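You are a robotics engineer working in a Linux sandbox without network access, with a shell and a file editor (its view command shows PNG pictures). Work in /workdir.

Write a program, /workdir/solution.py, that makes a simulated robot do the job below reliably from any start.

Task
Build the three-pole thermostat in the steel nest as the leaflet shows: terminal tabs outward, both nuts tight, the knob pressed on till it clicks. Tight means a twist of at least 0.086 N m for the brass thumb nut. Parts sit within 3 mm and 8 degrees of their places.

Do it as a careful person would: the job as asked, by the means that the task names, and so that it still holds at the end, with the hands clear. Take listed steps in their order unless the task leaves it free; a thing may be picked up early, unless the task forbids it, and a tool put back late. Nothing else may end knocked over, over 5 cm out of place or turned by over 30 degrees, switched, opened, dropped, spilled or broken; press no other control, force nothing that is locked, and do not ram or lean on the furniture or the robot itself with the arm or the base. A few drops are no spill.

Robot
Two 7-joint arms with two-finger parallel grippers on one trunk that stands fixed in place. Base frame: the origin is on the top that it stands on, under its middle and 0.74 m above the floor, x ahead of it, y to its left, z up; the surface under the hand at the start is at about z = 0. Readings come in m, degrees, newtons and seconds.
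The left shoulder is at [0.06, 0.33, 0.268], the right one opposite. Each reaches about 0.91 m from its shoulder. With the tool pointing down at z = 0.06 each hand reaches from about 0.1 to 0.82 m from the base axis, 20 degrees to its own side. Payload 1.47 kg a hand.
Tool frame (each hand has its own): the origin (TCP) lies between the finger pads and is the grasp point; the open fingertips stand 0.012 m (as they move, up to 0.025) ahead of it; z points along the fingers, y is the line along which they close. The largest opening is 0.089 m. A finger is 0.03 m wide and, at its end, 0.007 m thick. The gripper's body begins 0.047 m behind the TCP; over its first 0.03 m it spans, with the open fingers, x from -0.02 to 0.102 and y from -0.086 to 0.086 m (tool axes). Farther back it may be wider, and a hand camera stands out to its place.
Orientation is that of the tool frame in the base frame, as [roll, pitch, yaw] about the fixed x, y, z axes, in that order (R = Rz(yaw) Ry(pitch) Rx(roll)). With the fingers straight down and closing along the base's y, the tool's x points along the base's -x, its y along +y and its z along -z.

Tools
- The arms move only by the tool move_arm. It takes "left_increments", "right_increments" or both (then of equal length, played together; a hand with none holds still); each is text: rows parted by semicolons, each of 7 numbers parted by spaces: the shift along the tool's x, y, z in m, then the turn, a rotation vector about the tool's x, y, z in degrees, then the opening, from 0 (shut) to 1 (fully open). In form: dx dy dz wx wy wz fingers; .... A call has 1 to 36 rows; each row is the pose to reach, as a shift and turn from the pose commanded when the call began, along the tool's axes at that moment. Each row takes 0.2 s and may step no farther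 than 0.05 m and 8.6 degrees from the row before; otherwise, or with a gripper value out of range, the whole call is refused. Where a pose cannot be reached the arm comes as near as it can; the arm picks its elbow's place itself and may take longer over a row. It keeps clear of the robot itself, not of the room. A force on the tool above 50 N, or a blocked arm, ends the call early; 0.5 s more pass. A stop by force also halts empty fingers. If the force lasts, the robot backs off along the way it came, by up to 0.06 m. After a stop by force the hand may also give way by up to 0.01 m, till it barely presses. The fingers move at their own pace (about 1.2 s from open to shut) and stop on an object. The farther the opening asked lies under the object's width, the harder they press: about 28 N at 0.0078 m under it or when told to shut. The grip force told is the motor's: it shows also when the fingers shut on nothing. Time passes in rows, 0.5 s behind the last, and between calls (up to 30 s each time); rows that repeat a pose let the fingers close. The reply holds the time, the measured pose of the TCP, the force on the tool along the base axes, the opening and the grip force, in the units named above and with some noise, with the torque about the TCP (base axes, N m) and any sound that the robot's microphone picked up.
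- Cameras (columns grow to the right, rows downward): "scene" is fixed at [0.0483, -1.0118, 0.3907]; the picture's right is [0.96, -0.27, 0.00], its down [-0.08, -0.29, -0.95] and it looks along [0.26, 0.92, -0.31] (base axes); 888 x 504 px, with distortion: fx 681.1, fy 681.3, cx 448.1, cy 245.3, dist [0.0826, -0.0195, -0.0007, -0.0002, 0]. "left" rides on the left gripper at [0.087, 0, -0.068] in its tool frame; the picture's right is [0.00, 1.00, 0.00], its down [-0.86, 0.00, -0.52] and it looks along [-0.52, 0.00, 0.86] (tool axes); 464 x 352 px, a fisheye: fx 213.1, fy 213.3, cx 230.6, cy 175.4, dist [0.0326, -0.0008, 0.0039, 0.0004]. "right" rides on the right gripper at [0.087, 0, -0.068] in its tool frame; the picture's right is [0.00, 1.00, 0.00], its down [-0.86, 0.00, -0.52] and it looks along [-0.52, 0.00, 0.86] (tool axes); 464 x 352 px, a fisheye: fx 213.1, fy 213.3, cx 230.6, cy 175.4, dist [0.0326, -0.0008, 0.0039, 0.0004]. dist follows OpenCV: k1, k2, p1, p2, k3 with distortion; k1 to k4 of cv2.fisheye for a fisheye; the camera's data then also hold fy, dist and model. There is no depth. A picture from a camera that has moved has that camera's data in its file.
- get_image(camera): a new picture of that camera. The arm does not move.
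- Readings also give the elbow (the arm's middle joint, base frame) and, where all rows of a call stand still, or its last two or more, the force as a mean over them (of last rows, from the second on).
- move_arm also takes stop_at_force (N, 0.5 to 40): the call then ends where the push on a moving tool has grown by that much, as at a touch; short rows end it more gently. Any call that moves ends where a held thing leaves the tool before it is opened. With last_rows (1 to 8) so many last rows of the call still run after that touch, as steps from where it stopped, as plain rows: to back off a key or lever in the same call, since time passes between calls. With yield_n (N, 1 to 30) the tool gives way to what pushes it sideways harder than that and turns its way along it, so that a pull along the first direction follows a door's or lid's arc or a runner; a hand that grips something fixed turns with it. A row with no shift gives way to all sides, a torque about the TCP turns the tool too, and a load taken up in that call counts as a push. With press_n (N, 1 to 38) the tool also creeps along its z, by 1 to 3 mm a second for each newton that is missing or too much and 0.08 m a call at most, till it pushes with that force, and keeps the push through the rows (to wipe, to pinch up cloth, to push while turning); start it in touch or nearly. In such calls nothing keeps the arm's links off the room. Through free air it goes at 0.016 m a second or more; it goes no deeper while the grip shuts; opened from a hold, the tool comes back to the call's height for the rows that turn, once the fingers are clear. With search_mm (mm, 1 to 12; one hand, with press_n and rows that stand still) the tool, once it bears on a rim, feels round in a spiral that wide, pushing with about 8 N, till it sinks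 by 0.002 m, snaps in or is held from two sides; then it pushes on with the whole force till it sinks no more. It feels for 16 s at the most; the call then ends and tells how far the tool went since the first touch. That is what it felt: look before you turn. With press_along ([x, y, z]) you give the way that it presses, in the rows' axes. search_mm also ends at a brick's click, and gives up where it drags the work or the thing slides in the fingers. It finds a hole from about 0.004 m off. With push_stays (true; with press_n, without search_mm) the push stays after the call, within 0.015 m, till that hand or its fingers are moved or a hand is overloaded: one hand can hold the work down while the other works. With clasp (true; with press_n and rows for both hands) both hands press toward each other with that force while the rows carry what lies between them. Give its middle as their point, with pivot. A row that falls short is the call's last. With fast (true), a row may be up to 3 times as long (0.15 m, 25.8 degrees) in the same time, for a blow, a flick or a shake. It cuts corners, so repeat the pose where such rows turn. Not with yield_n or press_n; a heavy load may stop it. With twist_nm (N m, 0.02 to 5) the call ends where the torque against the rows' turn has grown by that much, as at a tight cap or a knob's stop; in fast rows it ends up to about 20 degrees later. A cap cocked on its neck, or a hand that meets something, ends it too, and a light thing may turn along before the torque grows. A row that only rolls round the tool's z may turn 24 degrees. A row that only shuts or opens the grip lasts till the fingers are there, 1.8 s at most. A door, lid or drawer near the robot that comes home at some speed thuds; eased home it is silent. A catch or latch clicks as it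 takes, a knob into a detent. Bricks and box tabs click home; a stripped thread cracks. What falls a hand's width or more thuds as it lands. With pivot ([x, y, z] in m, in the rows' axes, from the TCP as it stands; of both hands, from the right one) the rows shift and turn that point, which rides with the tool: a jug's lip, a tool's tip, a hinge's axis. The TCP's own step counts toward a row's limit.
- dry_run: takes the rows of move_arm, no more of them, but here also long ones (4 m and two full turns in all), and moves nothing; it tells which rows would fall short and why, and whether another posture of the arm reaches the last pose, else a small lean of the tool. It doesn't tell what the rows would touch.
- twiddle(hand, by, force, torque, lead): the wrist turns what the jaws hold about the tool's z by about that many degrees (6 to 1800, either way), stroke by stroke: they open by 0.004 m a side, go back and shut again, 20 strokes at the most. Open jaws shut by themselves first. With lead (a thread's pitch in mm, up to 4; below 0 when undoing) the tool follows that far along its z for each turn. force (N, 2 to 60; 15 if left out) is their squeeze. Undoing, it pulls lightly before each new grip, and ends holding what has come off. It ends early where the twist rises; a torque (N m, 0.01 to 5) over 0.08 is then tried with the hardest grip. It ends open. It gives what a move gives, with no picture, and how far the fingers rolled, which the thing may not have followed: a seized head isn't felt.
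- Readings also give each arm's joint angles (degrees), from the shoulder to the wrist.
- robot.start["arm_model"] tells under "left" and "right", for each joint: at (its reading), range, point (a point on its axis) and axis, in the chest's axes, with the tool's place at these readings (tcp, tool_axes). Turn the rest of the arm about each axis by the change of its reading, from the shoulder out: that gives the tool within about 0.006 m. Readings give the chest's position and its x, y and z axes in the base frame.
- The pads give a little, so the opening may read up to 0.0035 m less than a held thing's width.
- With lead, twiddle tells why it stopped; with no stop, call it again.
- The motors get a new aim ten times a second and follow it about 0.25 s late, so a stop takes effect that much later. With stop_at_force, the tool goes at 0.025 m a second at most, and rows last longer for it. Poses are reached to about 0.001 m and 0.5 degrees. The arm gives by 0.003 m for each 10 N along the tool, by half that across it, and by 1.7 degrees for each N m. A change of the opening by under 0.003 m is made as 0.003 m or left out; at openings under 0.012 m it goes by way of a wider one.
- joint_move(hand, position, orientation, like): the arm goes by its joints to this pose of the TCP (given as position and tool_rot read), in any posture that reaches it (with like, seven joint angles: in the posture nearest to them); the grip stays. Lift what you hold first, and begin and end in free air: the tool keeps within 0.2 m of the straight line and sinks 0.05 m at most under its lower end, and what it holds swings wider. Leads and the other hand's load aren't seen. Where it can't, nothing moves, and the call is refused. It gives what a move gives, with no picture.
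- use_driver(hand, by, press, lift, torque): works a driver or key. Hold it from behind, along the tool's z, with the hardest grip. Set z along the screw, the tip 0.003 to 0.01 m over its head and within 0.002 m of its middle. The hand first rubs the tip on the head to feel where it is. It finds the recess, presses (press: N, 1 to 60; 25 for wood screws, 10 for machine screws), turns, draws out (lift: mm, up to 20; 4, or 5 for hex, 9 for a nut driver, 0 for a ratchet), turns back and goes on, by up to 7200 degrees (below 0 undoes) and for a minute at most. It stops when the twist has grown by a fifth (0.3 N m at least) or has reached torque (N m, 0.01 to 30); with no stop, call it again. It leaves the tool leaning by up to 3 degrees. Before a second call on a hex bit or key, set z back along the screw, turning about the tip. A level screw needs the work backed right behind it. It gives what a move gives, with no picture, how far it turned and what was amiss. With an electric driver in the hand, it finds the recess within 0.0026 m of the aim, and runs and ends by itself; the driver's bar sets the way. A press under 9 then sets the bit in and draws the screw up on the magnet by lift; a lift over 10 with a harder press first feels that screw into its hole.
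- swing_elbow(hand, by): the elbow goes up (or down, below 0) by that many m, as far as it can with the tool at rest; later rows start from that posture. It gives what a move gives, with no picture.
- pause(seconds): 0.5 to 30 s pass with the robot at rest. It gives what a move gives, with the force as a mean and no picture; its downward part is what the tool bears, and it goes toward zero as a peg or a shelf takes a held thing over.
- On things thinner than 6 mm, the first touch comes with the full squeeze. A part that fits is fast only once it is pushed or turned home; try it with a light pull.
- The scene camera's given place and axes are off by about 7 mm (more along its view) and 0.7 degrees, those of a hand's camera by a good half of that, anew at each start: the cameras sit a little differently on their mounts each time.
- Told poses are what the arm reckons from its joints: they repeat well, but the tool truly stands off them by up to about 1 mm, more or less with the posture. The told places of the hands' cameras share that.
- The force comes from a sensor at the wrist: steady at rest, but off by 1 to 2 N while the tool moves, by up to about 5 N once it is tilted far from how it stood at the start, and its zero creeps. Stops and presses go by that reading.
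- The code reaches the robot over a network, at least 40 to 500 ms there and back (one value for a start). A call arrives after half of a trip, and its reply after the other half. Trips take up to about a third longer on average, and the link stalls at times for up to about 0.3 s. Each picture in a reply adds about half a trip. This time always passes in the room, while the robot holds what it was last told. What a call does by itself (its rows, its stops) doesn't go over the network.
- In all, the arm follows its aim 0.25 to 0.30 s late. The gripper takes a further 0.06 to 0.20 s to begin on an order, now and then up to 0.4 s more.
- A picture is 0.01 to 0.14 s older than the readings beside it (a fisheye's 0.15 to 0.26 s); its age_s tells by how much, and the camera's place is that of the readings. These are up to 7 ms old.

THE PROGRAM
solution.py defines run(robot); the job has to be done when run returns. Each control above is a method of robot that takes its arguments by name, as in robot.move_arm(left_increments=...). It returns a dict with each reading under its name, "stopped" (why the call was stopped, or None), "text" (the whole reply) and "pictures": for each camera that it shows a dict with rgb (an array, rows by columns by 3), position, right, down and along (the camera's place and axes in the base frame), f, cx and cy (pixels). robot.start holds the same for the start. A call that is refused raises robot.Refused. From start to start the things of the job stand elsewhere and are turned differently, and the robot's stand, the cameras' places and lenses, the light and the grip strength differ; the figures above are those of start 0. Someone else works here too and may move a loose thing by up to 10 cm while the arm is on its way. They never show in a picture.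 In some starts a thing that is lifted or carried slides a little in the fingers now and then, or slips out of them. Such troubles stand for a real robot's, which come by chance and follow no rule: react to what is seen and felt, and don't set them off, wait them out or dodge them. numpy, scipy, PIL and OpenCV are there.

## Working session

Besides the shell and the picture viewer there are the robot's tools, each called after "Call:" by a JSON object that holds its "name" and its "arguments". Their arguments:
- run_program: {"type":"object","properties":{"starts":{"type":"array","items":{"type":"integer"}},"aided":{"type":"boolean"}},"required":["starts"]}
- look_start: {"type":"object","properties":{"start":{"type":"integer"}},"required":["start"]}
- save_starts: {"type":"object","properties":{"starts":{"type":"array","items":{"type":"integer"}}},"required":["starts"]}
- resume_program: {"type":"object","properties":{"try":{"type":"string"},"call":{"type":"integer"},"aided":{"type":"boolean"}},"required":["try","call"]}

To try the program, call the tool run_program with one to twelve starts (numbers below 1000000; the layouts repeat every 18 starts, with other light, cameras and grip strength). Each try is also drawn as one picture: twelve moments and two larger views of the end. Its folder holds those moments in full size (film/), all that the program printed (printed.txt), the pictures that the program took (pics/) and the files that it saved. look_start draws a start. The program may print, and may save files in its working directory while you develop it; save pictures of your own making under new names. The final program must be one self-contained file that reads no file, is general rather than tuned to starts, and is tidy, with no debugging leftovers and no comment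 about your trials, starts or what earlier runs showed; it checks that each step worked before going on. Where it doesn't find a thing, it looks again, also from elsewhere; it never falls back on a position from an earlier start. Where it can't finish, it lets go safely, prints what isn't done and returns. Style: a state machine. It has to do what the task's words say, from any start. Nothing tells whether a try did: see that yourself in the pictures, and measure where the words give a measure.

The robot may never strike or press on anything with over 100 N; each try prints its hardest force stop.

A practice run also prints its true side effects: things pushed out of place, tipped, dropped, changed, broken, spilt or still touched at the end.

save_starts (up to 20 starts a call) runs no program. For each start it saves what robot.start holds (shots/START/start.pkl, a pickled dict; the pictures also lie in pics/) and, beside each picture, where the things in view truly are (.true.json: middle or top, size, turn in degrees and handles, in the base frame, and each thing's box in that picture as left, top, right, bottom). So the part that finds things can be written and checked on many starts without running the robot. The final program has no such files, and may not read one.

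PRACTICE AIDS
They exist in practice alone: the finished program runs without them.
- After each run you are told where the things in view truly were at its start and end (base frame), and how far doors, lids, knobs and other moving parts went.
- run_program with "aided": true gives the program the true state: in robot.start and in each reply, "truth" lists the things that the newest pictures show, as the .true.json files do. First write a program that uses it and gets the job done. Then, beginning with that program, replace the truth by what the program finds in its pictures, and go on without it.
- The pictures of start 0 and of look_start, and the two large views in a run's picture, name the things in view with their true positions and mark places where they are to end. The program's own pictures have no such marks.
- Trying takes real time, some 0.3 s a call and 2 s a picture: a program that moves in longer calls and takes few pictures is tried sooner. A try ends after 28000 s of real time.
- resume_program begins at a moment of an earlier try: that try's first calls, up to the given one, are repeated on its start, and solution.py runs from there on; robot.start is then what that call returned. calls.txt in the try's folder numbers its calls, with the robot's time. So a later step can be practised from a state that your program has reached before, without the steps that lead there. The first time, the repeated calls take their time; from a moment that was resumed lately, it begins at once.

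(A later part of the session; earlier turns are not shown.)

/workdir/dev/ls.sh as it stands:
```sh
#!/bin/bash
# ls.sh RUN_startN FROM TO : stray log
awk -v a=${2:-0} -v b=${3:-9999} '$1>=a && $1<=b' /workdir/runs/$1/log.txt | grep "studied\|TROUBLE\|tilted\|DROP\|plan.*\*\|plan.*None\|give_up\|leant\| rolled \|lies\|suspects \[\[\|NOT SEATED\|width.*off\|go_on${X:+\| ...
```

```bash
cd /workdir/dev; sed -i 's/\\|lies\\|/\\| lies \\[\\|/; s/\\|go_on\$/$/' ls.sh; W=140 ./ls.sh 027_start1 489 | grep -v "lies\|refused" | head -34; echo; W=140 ./ls.sh 027_start2 | grep -v "lies\|width [2-5]" | head -60
```

```text
506 true tilted [('brid', [399, 57, 10], 90)]
518 studied [494.01 197.18 0. ] 3 ('brid(495,198,45|0.89)', 1.0, ([494.93, 197.92, 14.64]))
552 suspects [[400.0, 54.0, 6.0]]
563 studied [399.79 53.9 6. ] 3 ('brid(394,72,109|0.86)', 90.0, ([399.45, 57.48, 8.76]))
563 plan left brid*(394,72,109|0.86) (14.0, 0, 0.0, 0.0) 23.00 cost 294.98 None [486.5 289.92 6.04 83.31 -58.73 83.05] leans 0.00 0.00
580 true tilted [('brid', [492, 275, 6], 90)]
588 studied [491.59 275.39 0. ] 3 ('brid(487,290,109|0.85)', 90.0, ([492.39, 275.85, 4.81]))
588 plan left brid*(487,290,109|0.85) (14.0, 0, 0.0, 0.0) 23.00 cost 73.86 None [491.5 275.35 0.04 -0.06 0.36 19.16] leans 50.00 -40.00
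598 TROUBLE LEFT TOOL
602 true tilted [('brid', [471, 208, 6], 90)]
604 suspects [[470.0, 210.0, -1.0]]
615 studied [469.96 210.42 -1. ] 3 ('brid(487,205,-14|0.84)', 90.0, ([471.68, 208.53, 4.74]))
615 plan left brid*(487,205,-14|0.84) (14.0, 0, 0.0, 0.0) 23.00 cost 79.75 None [491.89 276.58 0.48 3.03 -3.91 76.38] leans -30.00 55.00
636 true tilted [('brid', [488, 259, 6], 90)]
647 studied [491.89 276.58 0. ] 3 ('brid(492,274,75|0.86)', 90.0, ([487.85, 259.54, 4.95]))
647 plan left brid*(492,274,75|0.86) (14.0, 0, 0.0, 0.0) 23.00 cost 66.80 None [491.43 315.42 0.05 0.06 0.48 -14.52] leans 50.00 -40.00
678 studied [495.1 314.66 0. ] 3 ('brid(494,315,-14|0.89)', 0.0, ([494.04, 315. , 14.68]))
687 DROPPING bridge 3 [489.74 303.71 131.42]
689 TROUBLE let go on purpose
707 studied [400.53 346.25 0. ] 3 ('brid(394,350,172|0.89)', 179.0, ([394.3 , 349.65, 14.75]))
707 plan left brid*(394,350,172|0.89) (14.0, 0, 0.0, 0.0) 23.00 cost 173.22 None [476.61 272.13 8.74 -10.11 94.74 9.32] leans -30.00 55.00
716 TROUBLE LEFT TOOL
720 true tilted [('brid', [424, 94, 10], 90)]
722 suspects [[426.0, 94.0, 6.0]]
730 studied [426.2 93.78 6. ] 3 ('brid(431,81,-66|0.92)', 90.0, ([424.34, 94.61, 8.49]))
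730 plan left brid*(431,81,-66|0.92) (14.0, 0, 0.0, 0.0) 23.00 cost 89.25 None [491.54 275.41 0.02 0.04 0.21 -21.39] leans 50.00 -40.00
742 TROUBLE the left hand does not get there
746 TROUBLE the left hand does not get there
750 TROUBLE the left hand does not get there
754 TROUBLE the left hand does not get there
761 true tilted [('brid', [511, 271, 6], 90)]
768 TROUBLE the left hand does not get there
795 TROUBLE the left hand does not get there
834 == give_up bridge 3

59 DROPPING terminal 1 [284.09 -24.3 126.39]
61 TROUBLE let go on purpose
65 true tilted [('term', [302, -20, 9], 90)]
144 DROPPING terminal 4 [246.34 -32.68 110.75]
146 TROUBLE let go on purpose
150 true tilted [('term', [265, -58, 13], 44), ('term', [302, -20, 9], 90)]
150 plan right nut(437,-108,-0|0.77) (16, 2.5, 0.0, 8) 30 cost 64.56 None [ 495.34 -177.95 0. -0. -0. -0. ] leans 0.00 0.00
166 studied [ 437.6 -108.35 0. ] 3 ('nut(437,-108,-0|0.94)', 2.0, ([ 436.65, -108.36, 3.75]))
166 plan right nut(437,-108,-0|0.94) (16, 2.5, 0.0, 8) 30 cost 63.59 None [ 495.34 -177.95 0. 0. 0. -0. ] leans 0.00 0.00
174 width 16.00 tool off [-0.02 -0.11 -0.05 0.1 -0.1 -0.2 ]
220 studied [300.85 -23.75 4. ] 3 ('term(306,-29,-97|0.93)', 86.0, ([307.54, -20.42, 8.06]))
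237 studied [272.13 -60.47 4. ] 3 ('term(268,-49,-60|0.93)', 44.0, ([270.47, -54.9 , 12.78]))
237 plan right term*(268,-49,-60|0.93) (9.4, 0, 0.0, 0.0) 18.40 cost 71.49 None [ 96.61 103.43 0.26 -0.62 -3.17 -148.59] leans 0.00 45.00
261 true tilted [('term', [302, -20, 9], 90)]
269 TROUBLE no free way for the right hand
273 TROUBLE no free way for the right hand
302 studied [ 95.93 103.88 0. ] 3 ('term(96,104,-149|0.87)', 2.0, ([ 96.54, 103.85, 9.05]))
327 plan left term*(306,-29,-97|0.93) (17.8, 0, 0.0, 0.0) 26.80 cost 328.69 None [375.15 53.58 4.8 -72.73 -61.84 -75.84] leans -0.00 -0.00
334 TROUBLE the fingers did not get hold of the terminal
338 true tilted [('term', [304, -20, 9], 90)]
342 suspects [[337.0, -181.0, -1.0], [310.0, -21.0, 6.0]]
359 studied [302.26 -24.24 4. ] 3 ('term(307,-30,-98|0.92)', 93.0, ([308.65, -20.58, 8.4 ]))
372 studied [309.63 -21.16 6. ] 3 ('term(307,-30,-102|0.82)', 91.0, ([308.63, -20.63, 8.79]))
386 studied [ 337.07 -181.1 -1. ] 3 ('nut(336,-180,0|0.78)', 2.0, ([ 335.7 , -179.95, 4.47]))
390 suspects [[431.0, 119.0, -1.0]]
401 studied [431.24 118.73 -1. ] 3 ('term(424,114,14|0.19)', 91.0, ([421.24, 122.43, 5.06]))
404 suspects [[180.0, -142.0, -1.0]]
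416 studied [ 179.54 -141.56 -1. ] 3 ('term(181,-149,22|0.24)', 12.0, ([ 179.28, -148.68, 17.59]))
418 suspects [[437.0, 53.0, 7.0], [445.0, 18.0, 6.0]]
429 studied [445. 18.32 6.38] 3 ('term(456,13,26|0.46)', 89.0, ([457.88, 4.43, 8.82]))
439 studied [436.81 52.63 7.48] 3 ('term(450,37,4|0.32)', 12.0, ([447.89, 36.51, 27.08]))
447 suspects [[267.0, -143.0, -1.0], [271.0, -117.0, -1.0]]
460 studied [ 271.13 -117.14 -1. ] 3 ('term(273,-123,-179|0.22)', 93.0, ([ 273.89, -131.72, 3.21]))
460 plan right term*(307,-30,-102|0.82) (17.8, 0, 0.0, 0.0) 26.80 cost 313.56 None [374.85 53.61 5.15 -76.51 -66.45 -77.16] leans -0.00 0.00
468 width 18.00 tool off [-0.08 0.24 -0.34 0.1 -0. -0.03]
478 true tilted [('term', [371, 63, 5], 90)]
485 studied [376.4 62.57 0. ] 3 ('term(376,54,-95|0.78)', 91.0, ([376.71, 62.63, 4.44]))
485 plan right term*(376,54,-95|0.78) (9.4, 0, 0.0, 0.0) 18.40 cost 112.94 None [373.21 63. 1.72 31.26 -2.69 171.97] leans -0.00 70.00
537 studied [502.99 47.32 4. ] 3 ('brid(502,46,98|0.84)', 0.0, ([502.31, 46.46, 18.53]))
546 DROPPING bridge 1 [492.33 83.67 128.41]
548 TROUBLE let go on purpose
552 true tilted [('brid', [474, 68, 19], 49)]
564 studied [502.88 47.63 4. ] 3 ('brid(502,47,99|0.83)', 0.0, ([502.4 , 46.71, 18.39]))
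622 studied [465.68 70.3 4. ] 3 ('brid(486,68,-84|0.74)', 49.0, ([474.7 , 67.32, 17.76]))
622 plan right brid*(486,68,-84|0.74) (12.0, 0, 0.0, 0.0) 21.00 cost 48.81 None [376.07 62.5 0.17 -1.12 0.77 -83.77] leans -0.00 50.00
631 width 11.90 tool off [-0.16 0.32 -0.06 -0.1 0.1 -0.19]
653 studied [376.96 63.69 0. ] 3 ('brid(377,63,96|0.86)', 0.0, ([377.35, 63. , 14.69]))
662 DROPPING bridge 3 [381.2 47.73 130.35]
664 TROUBLE let go on purpose
668 true tilted [('brid', [361, 18, 6], 90)]
670 suspects [[361.0, 19.0, -1.0]]
682 studied [360.8 19.41 -1. ] 3 ('brid(371,6,-53|0.83)', 89.0, ([362.14, 17.82, 5.13]))
682 plan right brid*(371,6,-53|0.83) (14.0, 0, 0.0, 0.0) 23.00 cost 72.12 None [ 375.51 61.9 0.44 -5.16 -1.75 -143.01] leans -30.00 55.00
701 true tilted [('brid', [389, 74, 6], 90)]
713 studied [375.51 61.9 0. ] 3 ('brid(378,64,-143|0.84)', 89.0, ([390.43, 73.83, 5.23]))
713 plan right brid*(378,64,-143|0.84) (14.0, 0, 0.0, 0.0) 23.00 cost 75.94 None [ 375.64 61.99 0.38 -4.41 -1.54 -142.83] leans -30.00 55.00
744 studied [376.55 62.9 0. ] 3 ('brid(376,63,38|0.89)', 1.0, ([376.01, 62.39, 14.68]))
836 width 16.00 tool off [ 0.08 -0.71 0.05 -0.1 0. -0.1 ]
838 DROPPING nut 1 [ 492.84 -178.13 124.65]
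840 TROUBLE let go on purpose
```

```bash
cd /workdir; ls; ls dev; wc -l dev/*.py; ls -d *027* 2>/dev/null; ls runs 2>/dev/null | tail -20
```

```text
dev
old
pics
runs
shots
solution.py
start0
arm.py
base.py
base2.py
bench.py
build.py
cal0.pkl
dbg.py
devlog.py
dropdata.py
exp1.py
exp2.py
exp3.py
exph.py
f1.py
f2.py
f3.py
f4.py
f5.py
fake.py
find.py
fitgeo.py
furn.pkl
geo.py
job.py
kin.py
kinds.py
lg.sh
lr.sh
ls.sh
mont.py
nest.pkl
nests.pkl
old
old2
parts.py
space.py
steps.py
tany.py
tools.py
tpatch.py
tpinch.py
tright.py
truth.py
tstray.py
vis.py
xdrop.py
xnut.py
xrec.py
xself.py
xshort.py
   188 dev/arm.py
    27 dev/base.py
    40 dev/base2.py
   410 dev/bench.py
    19 dev/build.py
    19 dev/dbg.py
    38 dev/devlog.py
    28 dev/dropdata.py
   120 dev/exp1.py
    24 dev/exp2.py
    23 dev/exp3.py
    48 dev/exph.py
    31 dev/f1.py
    38 dev/f2.py
    49 dev/f3.py
    43 dev/f4.py
    15 dev/f5.py
    52 dev/fake.py
   309 dev/find.py
    81 dev/fitgeo.py
    38 dev/geo.py
   409 dev/job.py
   140 dev/kin.py
    13 dev/kinds.py
    15 dev/mont.py
   125 dev/parts.py
   133 dev/space.py
   107 dev/steps.py
    25 dev/tany.py
    46 dev/tools.py
    20 dev/tpatch.py
     8 dev/tpinch.py
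    37 dev/tright.py
    15 dev/truth.py
    40 dev/tstray.py
   307 dev/vis.py
    56 dev/xdrop.py
    39 dev/xnut.py
    21 dev/xrec.py
    29 dev/xself.py
     6 dev/xshort.py
  3231 total
024_start21
024_start22
024_start23
024_start28
024_start30
024_start34
025_start0
025_start1
025_start2
025_start4
025_start7
025_start8
026_start0
026_start1
026_start2
026_start4
027_start0
027_start1
027_start2
027_start4
```

```bash
cd /workdir/dev; cat ls.sh lr.sh; cat build.py; cat /tmp/sub.py
```

```text
#!/bin/bash
# ls.sh RUN_startN FROM TO : stray log
awk -v a=${2:-0} -v b=${3:-9999} '$1>=a && $1<=b' /workdir/runs/$1/log.txt | grep "studied\|TROUBLE\|tilted\|DROP\|plan.*\*\|plan.*None\|give_up\|leant\| rolled \| lies \[\|suspects \[\[\|NOT SEATED\|width.*off${X:+\|$X}" | grep -v "width 1[04].[0-9]0 \|width 9.[89]\|width 13.9\|~ twiddle" | sed 's/array//; s/  */ /g; s/^ \([0-9]*\) [0-9.]* /\1 /; s/stopped in row.*left the tool.*/LEFT TOOL/' | cut -c1-${W:-165}
#!/bin/bash
# lr.sh RUN_startN FROM TO : recovery log
awk -v a=$2 -v b=$3 '$1>=a && $1<=b' /workdir/runs/$1/log.txt | grep -v "\[.hardest press[^,]*, trunk or arm so far: [0-9]* N.\]" | grep -v "route\|  q \[\|posture off\|== \(choose\|align\|insert\|release\|grasp\|approach\|check\|carry\)\|stop_at_force': [976]}\|press_n\|register\|correction\|true load\| held \|seated\| touch \|shown" | grep -v "^ *[0-9]* *[0-9.]* [a-z]*\*\?(" | sed 's/stopped in row.*//; s/array//' | awk '/picture/{printf "%s(%s) ", substr($4,1,3), $8; next}{print}' | cut -c1-${W:-190}
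"""python build.py [final | resume PATH]"""
import sys,re
mode=sys.argv[1] if len(sys.argv)>1 else 'dev'
mods='kin devlog vis parts find kinds arm space steps bench job'.split()
if mode=='final': mods.remove('devlog')
if mode=='exp': mods.append(sys.argv[2])
imports=[];body=[]
for m in mods:
    keep=[]
    for l in open(f'/workdir/dev/{m}.py').read().split('\n'):
        if re.match(r'from \w+ import \*',l) or mode=='final' and l.endswith('#dev'): continue
        if re.match(r'(import |from \S+ import )',l):
            if l not in imports: imports.append(l)
            continue
        keep.append(l)
    body.append('\n'.join(keep).strip('\n'))
head=''
if mode!='final': body.insert(0,'RESUME = %r'%(sys.argv[2] if mode=='resume' else None))
open('/workdir/solution.py','w').write(head+'\n'.join(imports)+'\n\n'+'\n\n\n'.join(body)+'\n')
def sub(path, pairs):
    s=open(path).read()
    for a,b in pairs:
        assert s.count(a)==1, (path, s.count(a), a[:70])
        s=s.replace(a,b)
    open(path,'w').write(s)
def between(path, start, end, new):
    s=open(path).read(); a=s.index(start); b=s.index(end,a) if end else len(s)
    open(path,'w').write(s[:a]+new+s[b:])
```

```bash
cd /workdir/dev; cat job.py
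```

```text
from bench import *
from collections import Counter

MOST_TRIES = {"orient": 5, "search": 36, "approach": 20, "align": 14, "insert": 7, "check": 8, "tighten": 4, "click": 4,
              "inspect": 16, "recover": 12}
HOVER = 12.0
PECKING_RADII = (1.1, 1.8, 0.8, 2.4)
NUT_TORQUE, THREAD_PITCH, LEAST_RUN = 0.14, 0.8, 1400
KNOB_PUSHES = (12, 21, 29, 36, 42, 47)


class Job:
    """The state machine: each state is a method that returns the next one."""

    def __init__(self, robot):
        self.link = Link(robot)
        self.arms = [Arm(self.link, name) for name in ("left", "right")]
        self.bench, self.todo, self.tries = Bench(self.arms), list(STEPS), Counter()
        self.overviews = [(arm, arm.view_of(arm.first_picture)) for arm in self.arms]
        self.uncalibrated, self.arm, self.plan = list(self.arms), self.arms[0], None
        self.hints, self.offset, self.seat, self.source = [], frame(), frame(), frame()
        self.mishaps, self.given_up = 0, False

    def run(self, state):
        while state:
            self.tries[state.__name__] += 1
            if self.tries[state.__name__] > MOST_TRIES.get(state.__name__, np.inf):
                state = self.report if self.given_up else self.give_up
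            log("==", state.__name__, self.todo[0].name if self.todo else "")  #dev
            DEV["state"] = state.__name__  #dev
            try:
                state = state()
            except Trouble as trouble:
                print(f"{state.__name__}: {trouble}")
                log("TROUBLE", trouble)  #dev
                state = self.recover

    @property
    def step(self):
        return self.todo[0]

    def park(self, arm):
        if not arm.parked:
            self.bench.space(arm, travelling=True).travel(arm.chain.forward(arm.rest), FULL_OPENING)
            arm.parked = True

    def bring(self, arm, goal, opening):
        """Clear the other arm away and take this one to the goal."""
        self.park(self.bench.other(arm))
        self.arm = arm
        self.bench.shunned.append((arm, goal))
        self.bench.space(arm, travelling=True).travel(goal, opening)
        self.bench.shunned.pop()

    def orient(self):
        """Find the nest and the leaflet, whose side tells which way round the thermostat is built."""
        views = [view for _, view in self.overviews]
        nest = find_nest(views)
        layout = nest and find_leaflet(views, nest)
        if layout:
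            self.bench.lay_out(*layout)
            return self.calibrate
        for arm in self.arms:
            turn = (35, -70, 105, -140, 0)[self.tries["orient"] - 1]
            arm.go(raised(arm.aim, max(0, 460 - arm.aim[2, 3])) @ frame(yaw=turn))
            self.overviews.append((arm, arm.look()))
        return self.orient

    def calibrate(self):
        """Measure a camera's mount from the fingers' outline against the bright nest."""
        bench, nest = self.bench, self.bench.nest
        arm = min(self.uncalibrated, key=lambda arm: np.linalg.norm(arm.pose[:3, 3] - nest.place))
        self.bring(arm, bench.over_nest(arm, 250), FULL_OPENING)
        view, mount = arm.look(), arm.mount
        if len(self.uncalibrated) == 2:
            nest.pose = fit([view], NEST.solids, nest.pose, (8, 8, 0.01, 0.01, 0.01, 3)).pose
            bench.take_in(arm, view)
        self.bring(arm, bench.over_nest(arm, 50), FULL_OPENING)
        close_view = arm.calibrate(nest.solids)
        views = [view for owner, view in self.overviews if owner is arm] + [view, close_view]
        for view in views:
            view.pose = view.tool @ arm.mount
        found = fit(views[-2:], NEST.solids, nest.pose, (5, 5, 0.01, 0.01, 0.01, 2))
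        log("nest", to_twist(inv(nest.pose) @ found.pose), found.quality)  #dev
        if found.quality < 0.5:
            arm.mount = mount
            raise Trouble("the nest is not where it was seen")
        nest.pose = found.pose
        if len(self.uncalibrated) == 2:
            bench.loose = []
        for view in views[:-1]:
            bench.take_in(arm, view)
        self.uncalibrated.remove(arm)
        return self.calibrate if self.uncalibrated else self.choose

    def choose(self):
        """Plan how to fetch the next part."""
        if self.given_up or not self.todo:
            return self.withdraw
        bench = self.bench
        log(show(bench.loose))  #dev
        crowding = [thing for thing in bench.parts if bench.from_nest(thing.place) < 85
                    and (thing.fallen or thing.kind in (BRACKET, NUT, KNOB))]
        due = [thing for thing in bench.parts if thing.kind is self.step.kind]
        self.plan = bench.plan(self.step, crowding) or bench.plan(self.step, due)
        return self.approach if self.plan else self.inspect if bench.suspects else self.search

    def search(self):
        """Look at the nearest stretch of the bench that has not been seen well."""
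        bench = self.bench
        self.hints = self.hints or bench.expect(self.step.kind)
        spot, height = bench.next_spot(self.hints)
        viewpoint = bench.viewpoint(spot, height, 7.0 * self.tries["search"])
        log("search", spot, height, viewpoint is not None)  #dev
        if viewpoint:
            self.bring(*viewpoint, FULL_OPENING)
            view = self.arm.look()
            bench.take_in(self.arm, view)
            bench.add_suspects(self.arm, view, self.step.kind)
            bench.suspects.sort(key=lambda place: -min(np.linalg.norm(place - hint) for hint in self.hints))
            log("suspects", np.round(bench.suspects).tolist())  #dev
        return self.choose

    def inspect(self):
        """Look at a doubtful place from three sides, to learn what is there and how it lies."""
        bench, spot, views = self.bench, self.bench.suspects.pop(), []
        while len(views) < 3 and (viewpoint := bench.close_up(spot, [view.eye for view in views])):
            self.bring(*viewpoint, FULL_OPENING)
            views.append(self.arm.look())
            bench.take_in(self.arm, views[-1])
        bench.study(spot, self.step.kind, views)
        return self.choose

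    def doubt(self, thing):
        """Have the place of a thing inspected next."""
        self.bench.suspects.append(np.array([*thing.middle[:2], max(0, thing.cloud[:, 2].min())]))
        return self.inspect

    def approach(self):
        """Hover over the part and look at it from near by."""
        plan, arm, bench = self.plan, self.plan.arm, self.bench
        tool = plan.thing.pose @ plan.hold
        rise = max(plan.thing.cloud[:, 2].max() + 25, 52) - lowest(placed(hand_volume(plan.opening), tool))
        log("plan", arm.name, show([plan.thing]), plan.grip[1:], plan.opening, "cost", plan.cost, plan.turn, to_twist(plan.goal), "leans", *[np.degrees(np.arctan2(T[2, 0], -T[2, 2])).round() for T in (tool, plan.goal @ plan.hold)])  #dev
        self.bring(arm, drawn_back(tool, rise), plan.opening)
        if plan.thing.fallen:
            self.source = plan.goal
            return self.grasp if bench.still_lies(plan.thing, arm.look()) else self.doubt(plan.thing)
        thing = bench.take_in(arm, arm.look(), plan.thing)
        log("shown", show([thing] if thing else []), thing and getattr(thing, "info", None))  #dev
        if not thing:
            self.hints = [plan.thing.place, *(self.hints or bench.expect(self.step.kind))]
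            bench.forget(plan.thing.place, 130)
            return self.doubt(plan.thing) if is_near(plan.thing.place, [place for _, place in bench.upsets], 25) else self.choose
        if not bench.is_clear(thing):
            return self.doubt(thing)
        self.plan, self.source = bench.plan(self.step, [thing]), thing.pose
        if not self.plan:
            return self.choose
        distance, angle = apart(thing.pose @ self.plan.hold, tool)
        return self.grasp if self.plan.arm is arm and distance < 12 and angle < 20 else self.approach

    def miss(self, kind, place):
        """Note that a part has gone astray near this place."""
        self.bench.upset(kind, place * (1, 1, 0))
        self.hints = []

    def grasp(self):
        plan, arm = self.plan, self.arm
        tool = plan.thing.pose @ plan.hold
        arm.opening = plan.opening
        arm.go(drawn_back(tool, max(0, (arm.aim - tool)[2, 3])))
        arm.go(drawn_back(tool, max(4, plan.thing.cloud[:, 2].max() + 4 - lowest(placed(hand_volume(plan.opening), tool)))))
        blocked = arm.feel(tool, 9, step=3) and apart(arm.pose, tool)[0] > 2.5
        if not blocked:
            arm.grip(0)
        log("width", arm.width, "tool off", to_twist(inv(tool) @ arm.pose))  #dev
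        if blocked or abs(arm.width - plan.grip.width + 0.5) > 2.5:
            self.bench.shunned.append((arm, tool))
            self.bench.take_away(plan.thing)
            self.miss(plan.thing.kind, plan.thing.place)
            raise Trouble(f"the fingers did not get hold of the {plan.thing.kind.name}")
        aside = (inv(arm.pose) @ plan.thing.pose - inv(plan.hold))[:3, 3] * (1, 0, 1)
        arm.load = Thing(plan.thing.kind, frame(aside) @ inv(plan.hold))
        self.bench.take_away(plan.thing)
        self.mishaps = 0
        return self.carry

    def locate_load(self, view):
        arm = self.arm
        held = find_load(view, arm.load, arm.width, solids_of(self.bench.assembly + self.bench.loose))
        log("held", to_twist(inv(view.tool) @ held.pose @ inv(arm.load.pose)), held.quality, held.count)  #dev
        if held.quality > 0.35:
            arm.load.pose = inv(view.tool) @ held.pose

    def carry(self):
        arm, plan = self.arm, self.plan
        self.bring(arm, raised(plan.goal @ inv(arm.load.pose), 50 if plan.turn is None else self.step.entry + HOVER), 0)
        self.make_sure_of_load()
        return self.set_down if plan.turn is None else self.align

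    def make_sure_of_load(self):
        if self.arm.width < self.plan.grip.width - 4:
            raise Trouble(f"the {self.arm.load.kind.name} has left the fingers")

    def locate_seat(self, view, part_pose):
        base = self.bench.fitted(self.step.base)[0]
        self.offset = self.bench.register(view, base, placed(self.step.kind.solids, part_pose))
        self.seat = self.offset @ base.pose @ self.step.seat @ frame(yaw=self.plan.turn)

    def align(self):
        """See how the part sits in the fingers and where its seat is, and bring the one over the other."""
        arm, step = self.arm, self.step
        view = arm.look()
        self.make_sure_of_load()
        self.locate_load(view)
        self.locate_seat(view, view.tool @ arm.load.pose)
        error = to_twist(inv(self.seat) @ view.tool @ arm.load.pose)
        log("correction", error)  #dev
        if np.linalg.norm(error[:2]) < 2.5 and np.linalg.norm(error[3:]) < 2:
            return self.insert
        arm.go(raised(self.seat @ inv(arm.load.pose), step.entry + HOVER))
        return self.align

    def height_of_load(self):
        return (inv(self.seat) @ self.arm.pose @ self.arm.load.pose)[2, 3]

    def touch(self, aside):
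        """Lift the part a little and lower it, shifted aside, till it bears; returns its height over the seat."""
        arm, height = self.arm, self.height_of_load()
        tool, lift = self.seat @ inv(arm.load.pose) @ frame(aside), np.clip(self.step.entry + HOVER - height, 0, 5)
        arm.move([raised(arm.aim, lift), raised(tool, height + lift)])
        lifted = self.height_of_load() - height  #dev
        arm.feel(raised(tool, -10), 6)
        first = self.height_of_load()  #dev
        height = (inv(self.seat) @ arm.press(8) @ arm.load.pose)[2, 3]
        log("touch", aside[:2], "lift %.1f: %.1f %.1f %.1f" % (lifted, first, height, self.height_of_load()), "off", (inv(self.seat) @ arm.pose @ arm.load.pose)[:2, 3], "F", arm.force)  #dev
        self.make_sure_of_load()
        return height

    def insert(self):
        """Lower the part into its seat; while it lands on the rim, try again a little to each side."""
        arm, step, attempt = self.arm, self.step, self.tries["insert"] - 1
        self.link.sounds.clear()
        if step.kind in (TERMINAL, BRIDGE, NUT):
            slide = self.touch(3 * (-1) ** attempt * Y) - step.entry
            arm.load.pose = frame(slide * Z) @ arm.load.pose
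        ring = rot(Z, np.array([0, 120, 240, 60, 180, 300]) + 30 * attempt) @ X * PECKING_RADII[attempt % 4]
        for aside in (np.zeros(3), *ring):
            if self.touch(aside) < step.short + min(3.0, (step.entry - step.short) / 2):
                return self.tighten if step.kind is NUT else self.release
        arm.go(raised(arm.aim, step.entry + HOVER - self.height_of_load()))
        if attempt == 2:
            self.put_back()
            return self.carry
        return self.align

    def turn_nut(self, way, **options):
        """Twiddle one way till something stops it; returns what that was and how far the fingers rolled."""
        arm, stopped, rolled = self.arm, None, 0.0
        while not stopped and rolled < 3300:
            stopped = arm.use("twiddle", by=1800 * way, lead=THREAD_PITCH * way, **options)
            rolled += max(abs(self.link.latest.get("fingers rolled", 0)), 100)
        arm.opening = arm.width
        log("rolled", rolled, "height", self.height_of_load())  #dev
        return stopped or "", rolled

    def tighten(self):
        """Run the nut down its thread till the wrist feels the torque; undo one that binds or does not take."""
        arm = self.arm
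        stopped, rolled = self.turn_nut(1, torque=NUT_TORQUE)
        if "torque" in stopped and rolled > LEAST_RUN:
            return self.release
        self.make_sure_of_load()
        if "come off" not in self.turn_nut(-1)[0]:
            return self.tighten
        arm.grip(0)
        if arm.feel(raised(arm.aim, self.step.entry + HOVER - self.height_of_load()), 4):
            return self.tighten
        return self.align

    def release(self):
        arm, step = self.arm, self.step
        arm.grip(self.plan.grip.width + step.release)
        arm.load = None
        arm.go(raised(arm.aim, step.kind.height - self.plan.grip.tip + 12))
        return self.click if step.kind is KNOB else self.check

    def click(self):
        """Press on the knob with shut fingers, harder and harder, till it snaps home."""
        arm = self.arm
        top = self.seat @ self.plan.hold
        top[:3, 3] = apply(self.seat, (0, 0, KNOB.height + fingertip(0)))
        arm.opening = 0
        arm.go(raised(top, 12))
        arm.grip(0)
        zero = arm.force
        arm.feel(raised(top, -6), 4)
        for push in KNOB_PUSHES:
            force = arm.force - zero
            shift = frame((force[0] / 3.5, force[1] / 3.5, (force[2] - push - 3 * self.tries["click"] + 3) / 2.6))
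            if self.link.heard("snap") or arm.follow(line(arm.aim, shift @ arm.aim, 1.5) + [shift @ arm.aim] * 2):
                break
            log("push", push, arm.force - zero, (arm.pose - top)[:3, 3])  #dev
        arm.go(raised(arm.aim, 45))
        arm.opening = 60
        arm.go(raised(top, 18))
        return self.check if self.link.heard("snap") else self.click

    def check(self):
        """See that the part sits in its seat; in doubt look again from elsewhere, then take it up anew."""
        arm, step, bench = self.arm, self.step, self.bench
        view = arm.look()
        self.locate_seat(view, self.seat)
        others = placed(solids_of(bench.assembly), self.offset)
        found = max((fit([view], step.kind.solids, raised(self.seat, height), (0.4, 0.4, 2, 1, 1, 2), others,
                         reaches=(5, 3, 2, 2)) for height in (0, 3, 6)), key=lambda found: found.quality)
        log("seated", to_twist(inv(self.seat) @ found.pose), found.quality, found.count)  #dev
        if found.quality > 0.45 and abs((inv(self.seat) @ found.pose)[2, 3]) < min(3.2, 0.55 * step.entry):
            return self.go_on
        log("NOT SEATED")  #dev
        if self.tries["check"] % 2 or step.kind in (NUT, KNOB):
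            arm.go(raised(arm.aim, 15))
            arm.go(arm.aim @ frame(yaw=-35 * np.sign(arm.joints[6])))
            return self.check
        if found.quality < 0.45:
            self.miss(step.kind, self.seat[:3, 3])
            raise Trouble(f"the {step.kind.name} is not in its seat")
        self.plan = self.plan._replace(thing=Thing(step.kind, found.pose), opening=self.plan.grip.width + step.release)
        return self.grasp

    def go_on(self):
        """Count the part to the assembly and turn to the next step."""
        step, bench = self.todo.pop(0), self.bench
        bench.assembly.append(Thing(step.kind, bench.seat(step)))
        bench.shunned.clear()
        bench.suspects.clear()
        self.tries.clear()
        self.hints = []
        return self.choose

    def put_back(self):
        """Change the plan so that the held part goes back to where it was taken."""
        self.bench.shunned.append((self.arm, self.plan.goal @ self.plan.hold))
        self.plan = self.plan._replace(goal=self.source, turn=None)

    def set_down(self):
        """Put the part on a free place, to be taken anew."""
        arm, plan = self.arm, self.plan
        tool = plan.goal @ inv(arm.load.pose)
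        arm.feel(raised(tool, HOVER + 3), 6, step=5)
        arm.feel(raised(tool, -5), 5)
        if (arm.pose - tool)[2, 3] > 9 and self.mishaps < 4:
            raise Trouble(f"the place for the {arm.load.kind.name} is not free")
        arm.grip(plan.opening)
        thing, arm.load = Thing(arm.load.kind, plan.goal), None
        if plan.thing.fallen:
            self.miss(thing.kind, thing.place)
        if thing.kind.settled([thing.pose])[0] > 6:
            return self.doubt(thing)
        self.bench.loose.append(Thing(thing.kind, frame(thing.place * (1, 1, 0) + Z * thing.cloud[:, 2].min(), yaw_of(thing.pose))))
        return self.choose

    def recover(self):
        """With a part in the fingers try again, then put it back, then put it down; else look at what has happened."""
        arm = self.arm
        if arm.load and arm.width > self.plan.grip.width - 4:
            self.mishaps += 1
            arm.grip(0)
            if self.mishaps == 2:
                self.put_back()
            if self.mishaps < 4:
                return self.carry
            held = arm.aim @ arm.load.pose
            self.plan = self.plan._replace(goal=arm.load.kind.resting(held[:3, 3] * (1, 1, 0), held[:3, :3]))
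            return self.set_down
        if arm.load:
            self.miss(arm.load.kind, arm.pose[:3, 3])
            self.bench.shunned.clear()
            arm.load = None
        arm.grip(arm.width + 5)
        arm.go(raised(arm.aim, max(10, 150 - arm.aim[2, 3])))
        arm.grip(FULL_OPENING)
        if self.given_up:
            return self.withdraw
        if self.uncalibrated:
            return self.calibrate if self.bench.assembly else self.orient
        self.bench.take_in(arm, arm.look())
        return self.choose

    def give_up(self):
        self.given_up, self.mishaps = True, 1
        self.tries = Counter(recover=6)
        return self.recover

    def withdraw(self):
        if self.bench.assembly:
            self.park(self.arm)
        return self.report

    def report(self):
        print("Not done: " + ", ".join(step.name for step in self.todo) if self.todo else "The thermostat is built.")


def run(robot):
    DEV["file"] = open("log.txt", "w")  #dev
    job = Job(robot)
    DEV["job"] = job  #dev
    job.run(job.orient)
```

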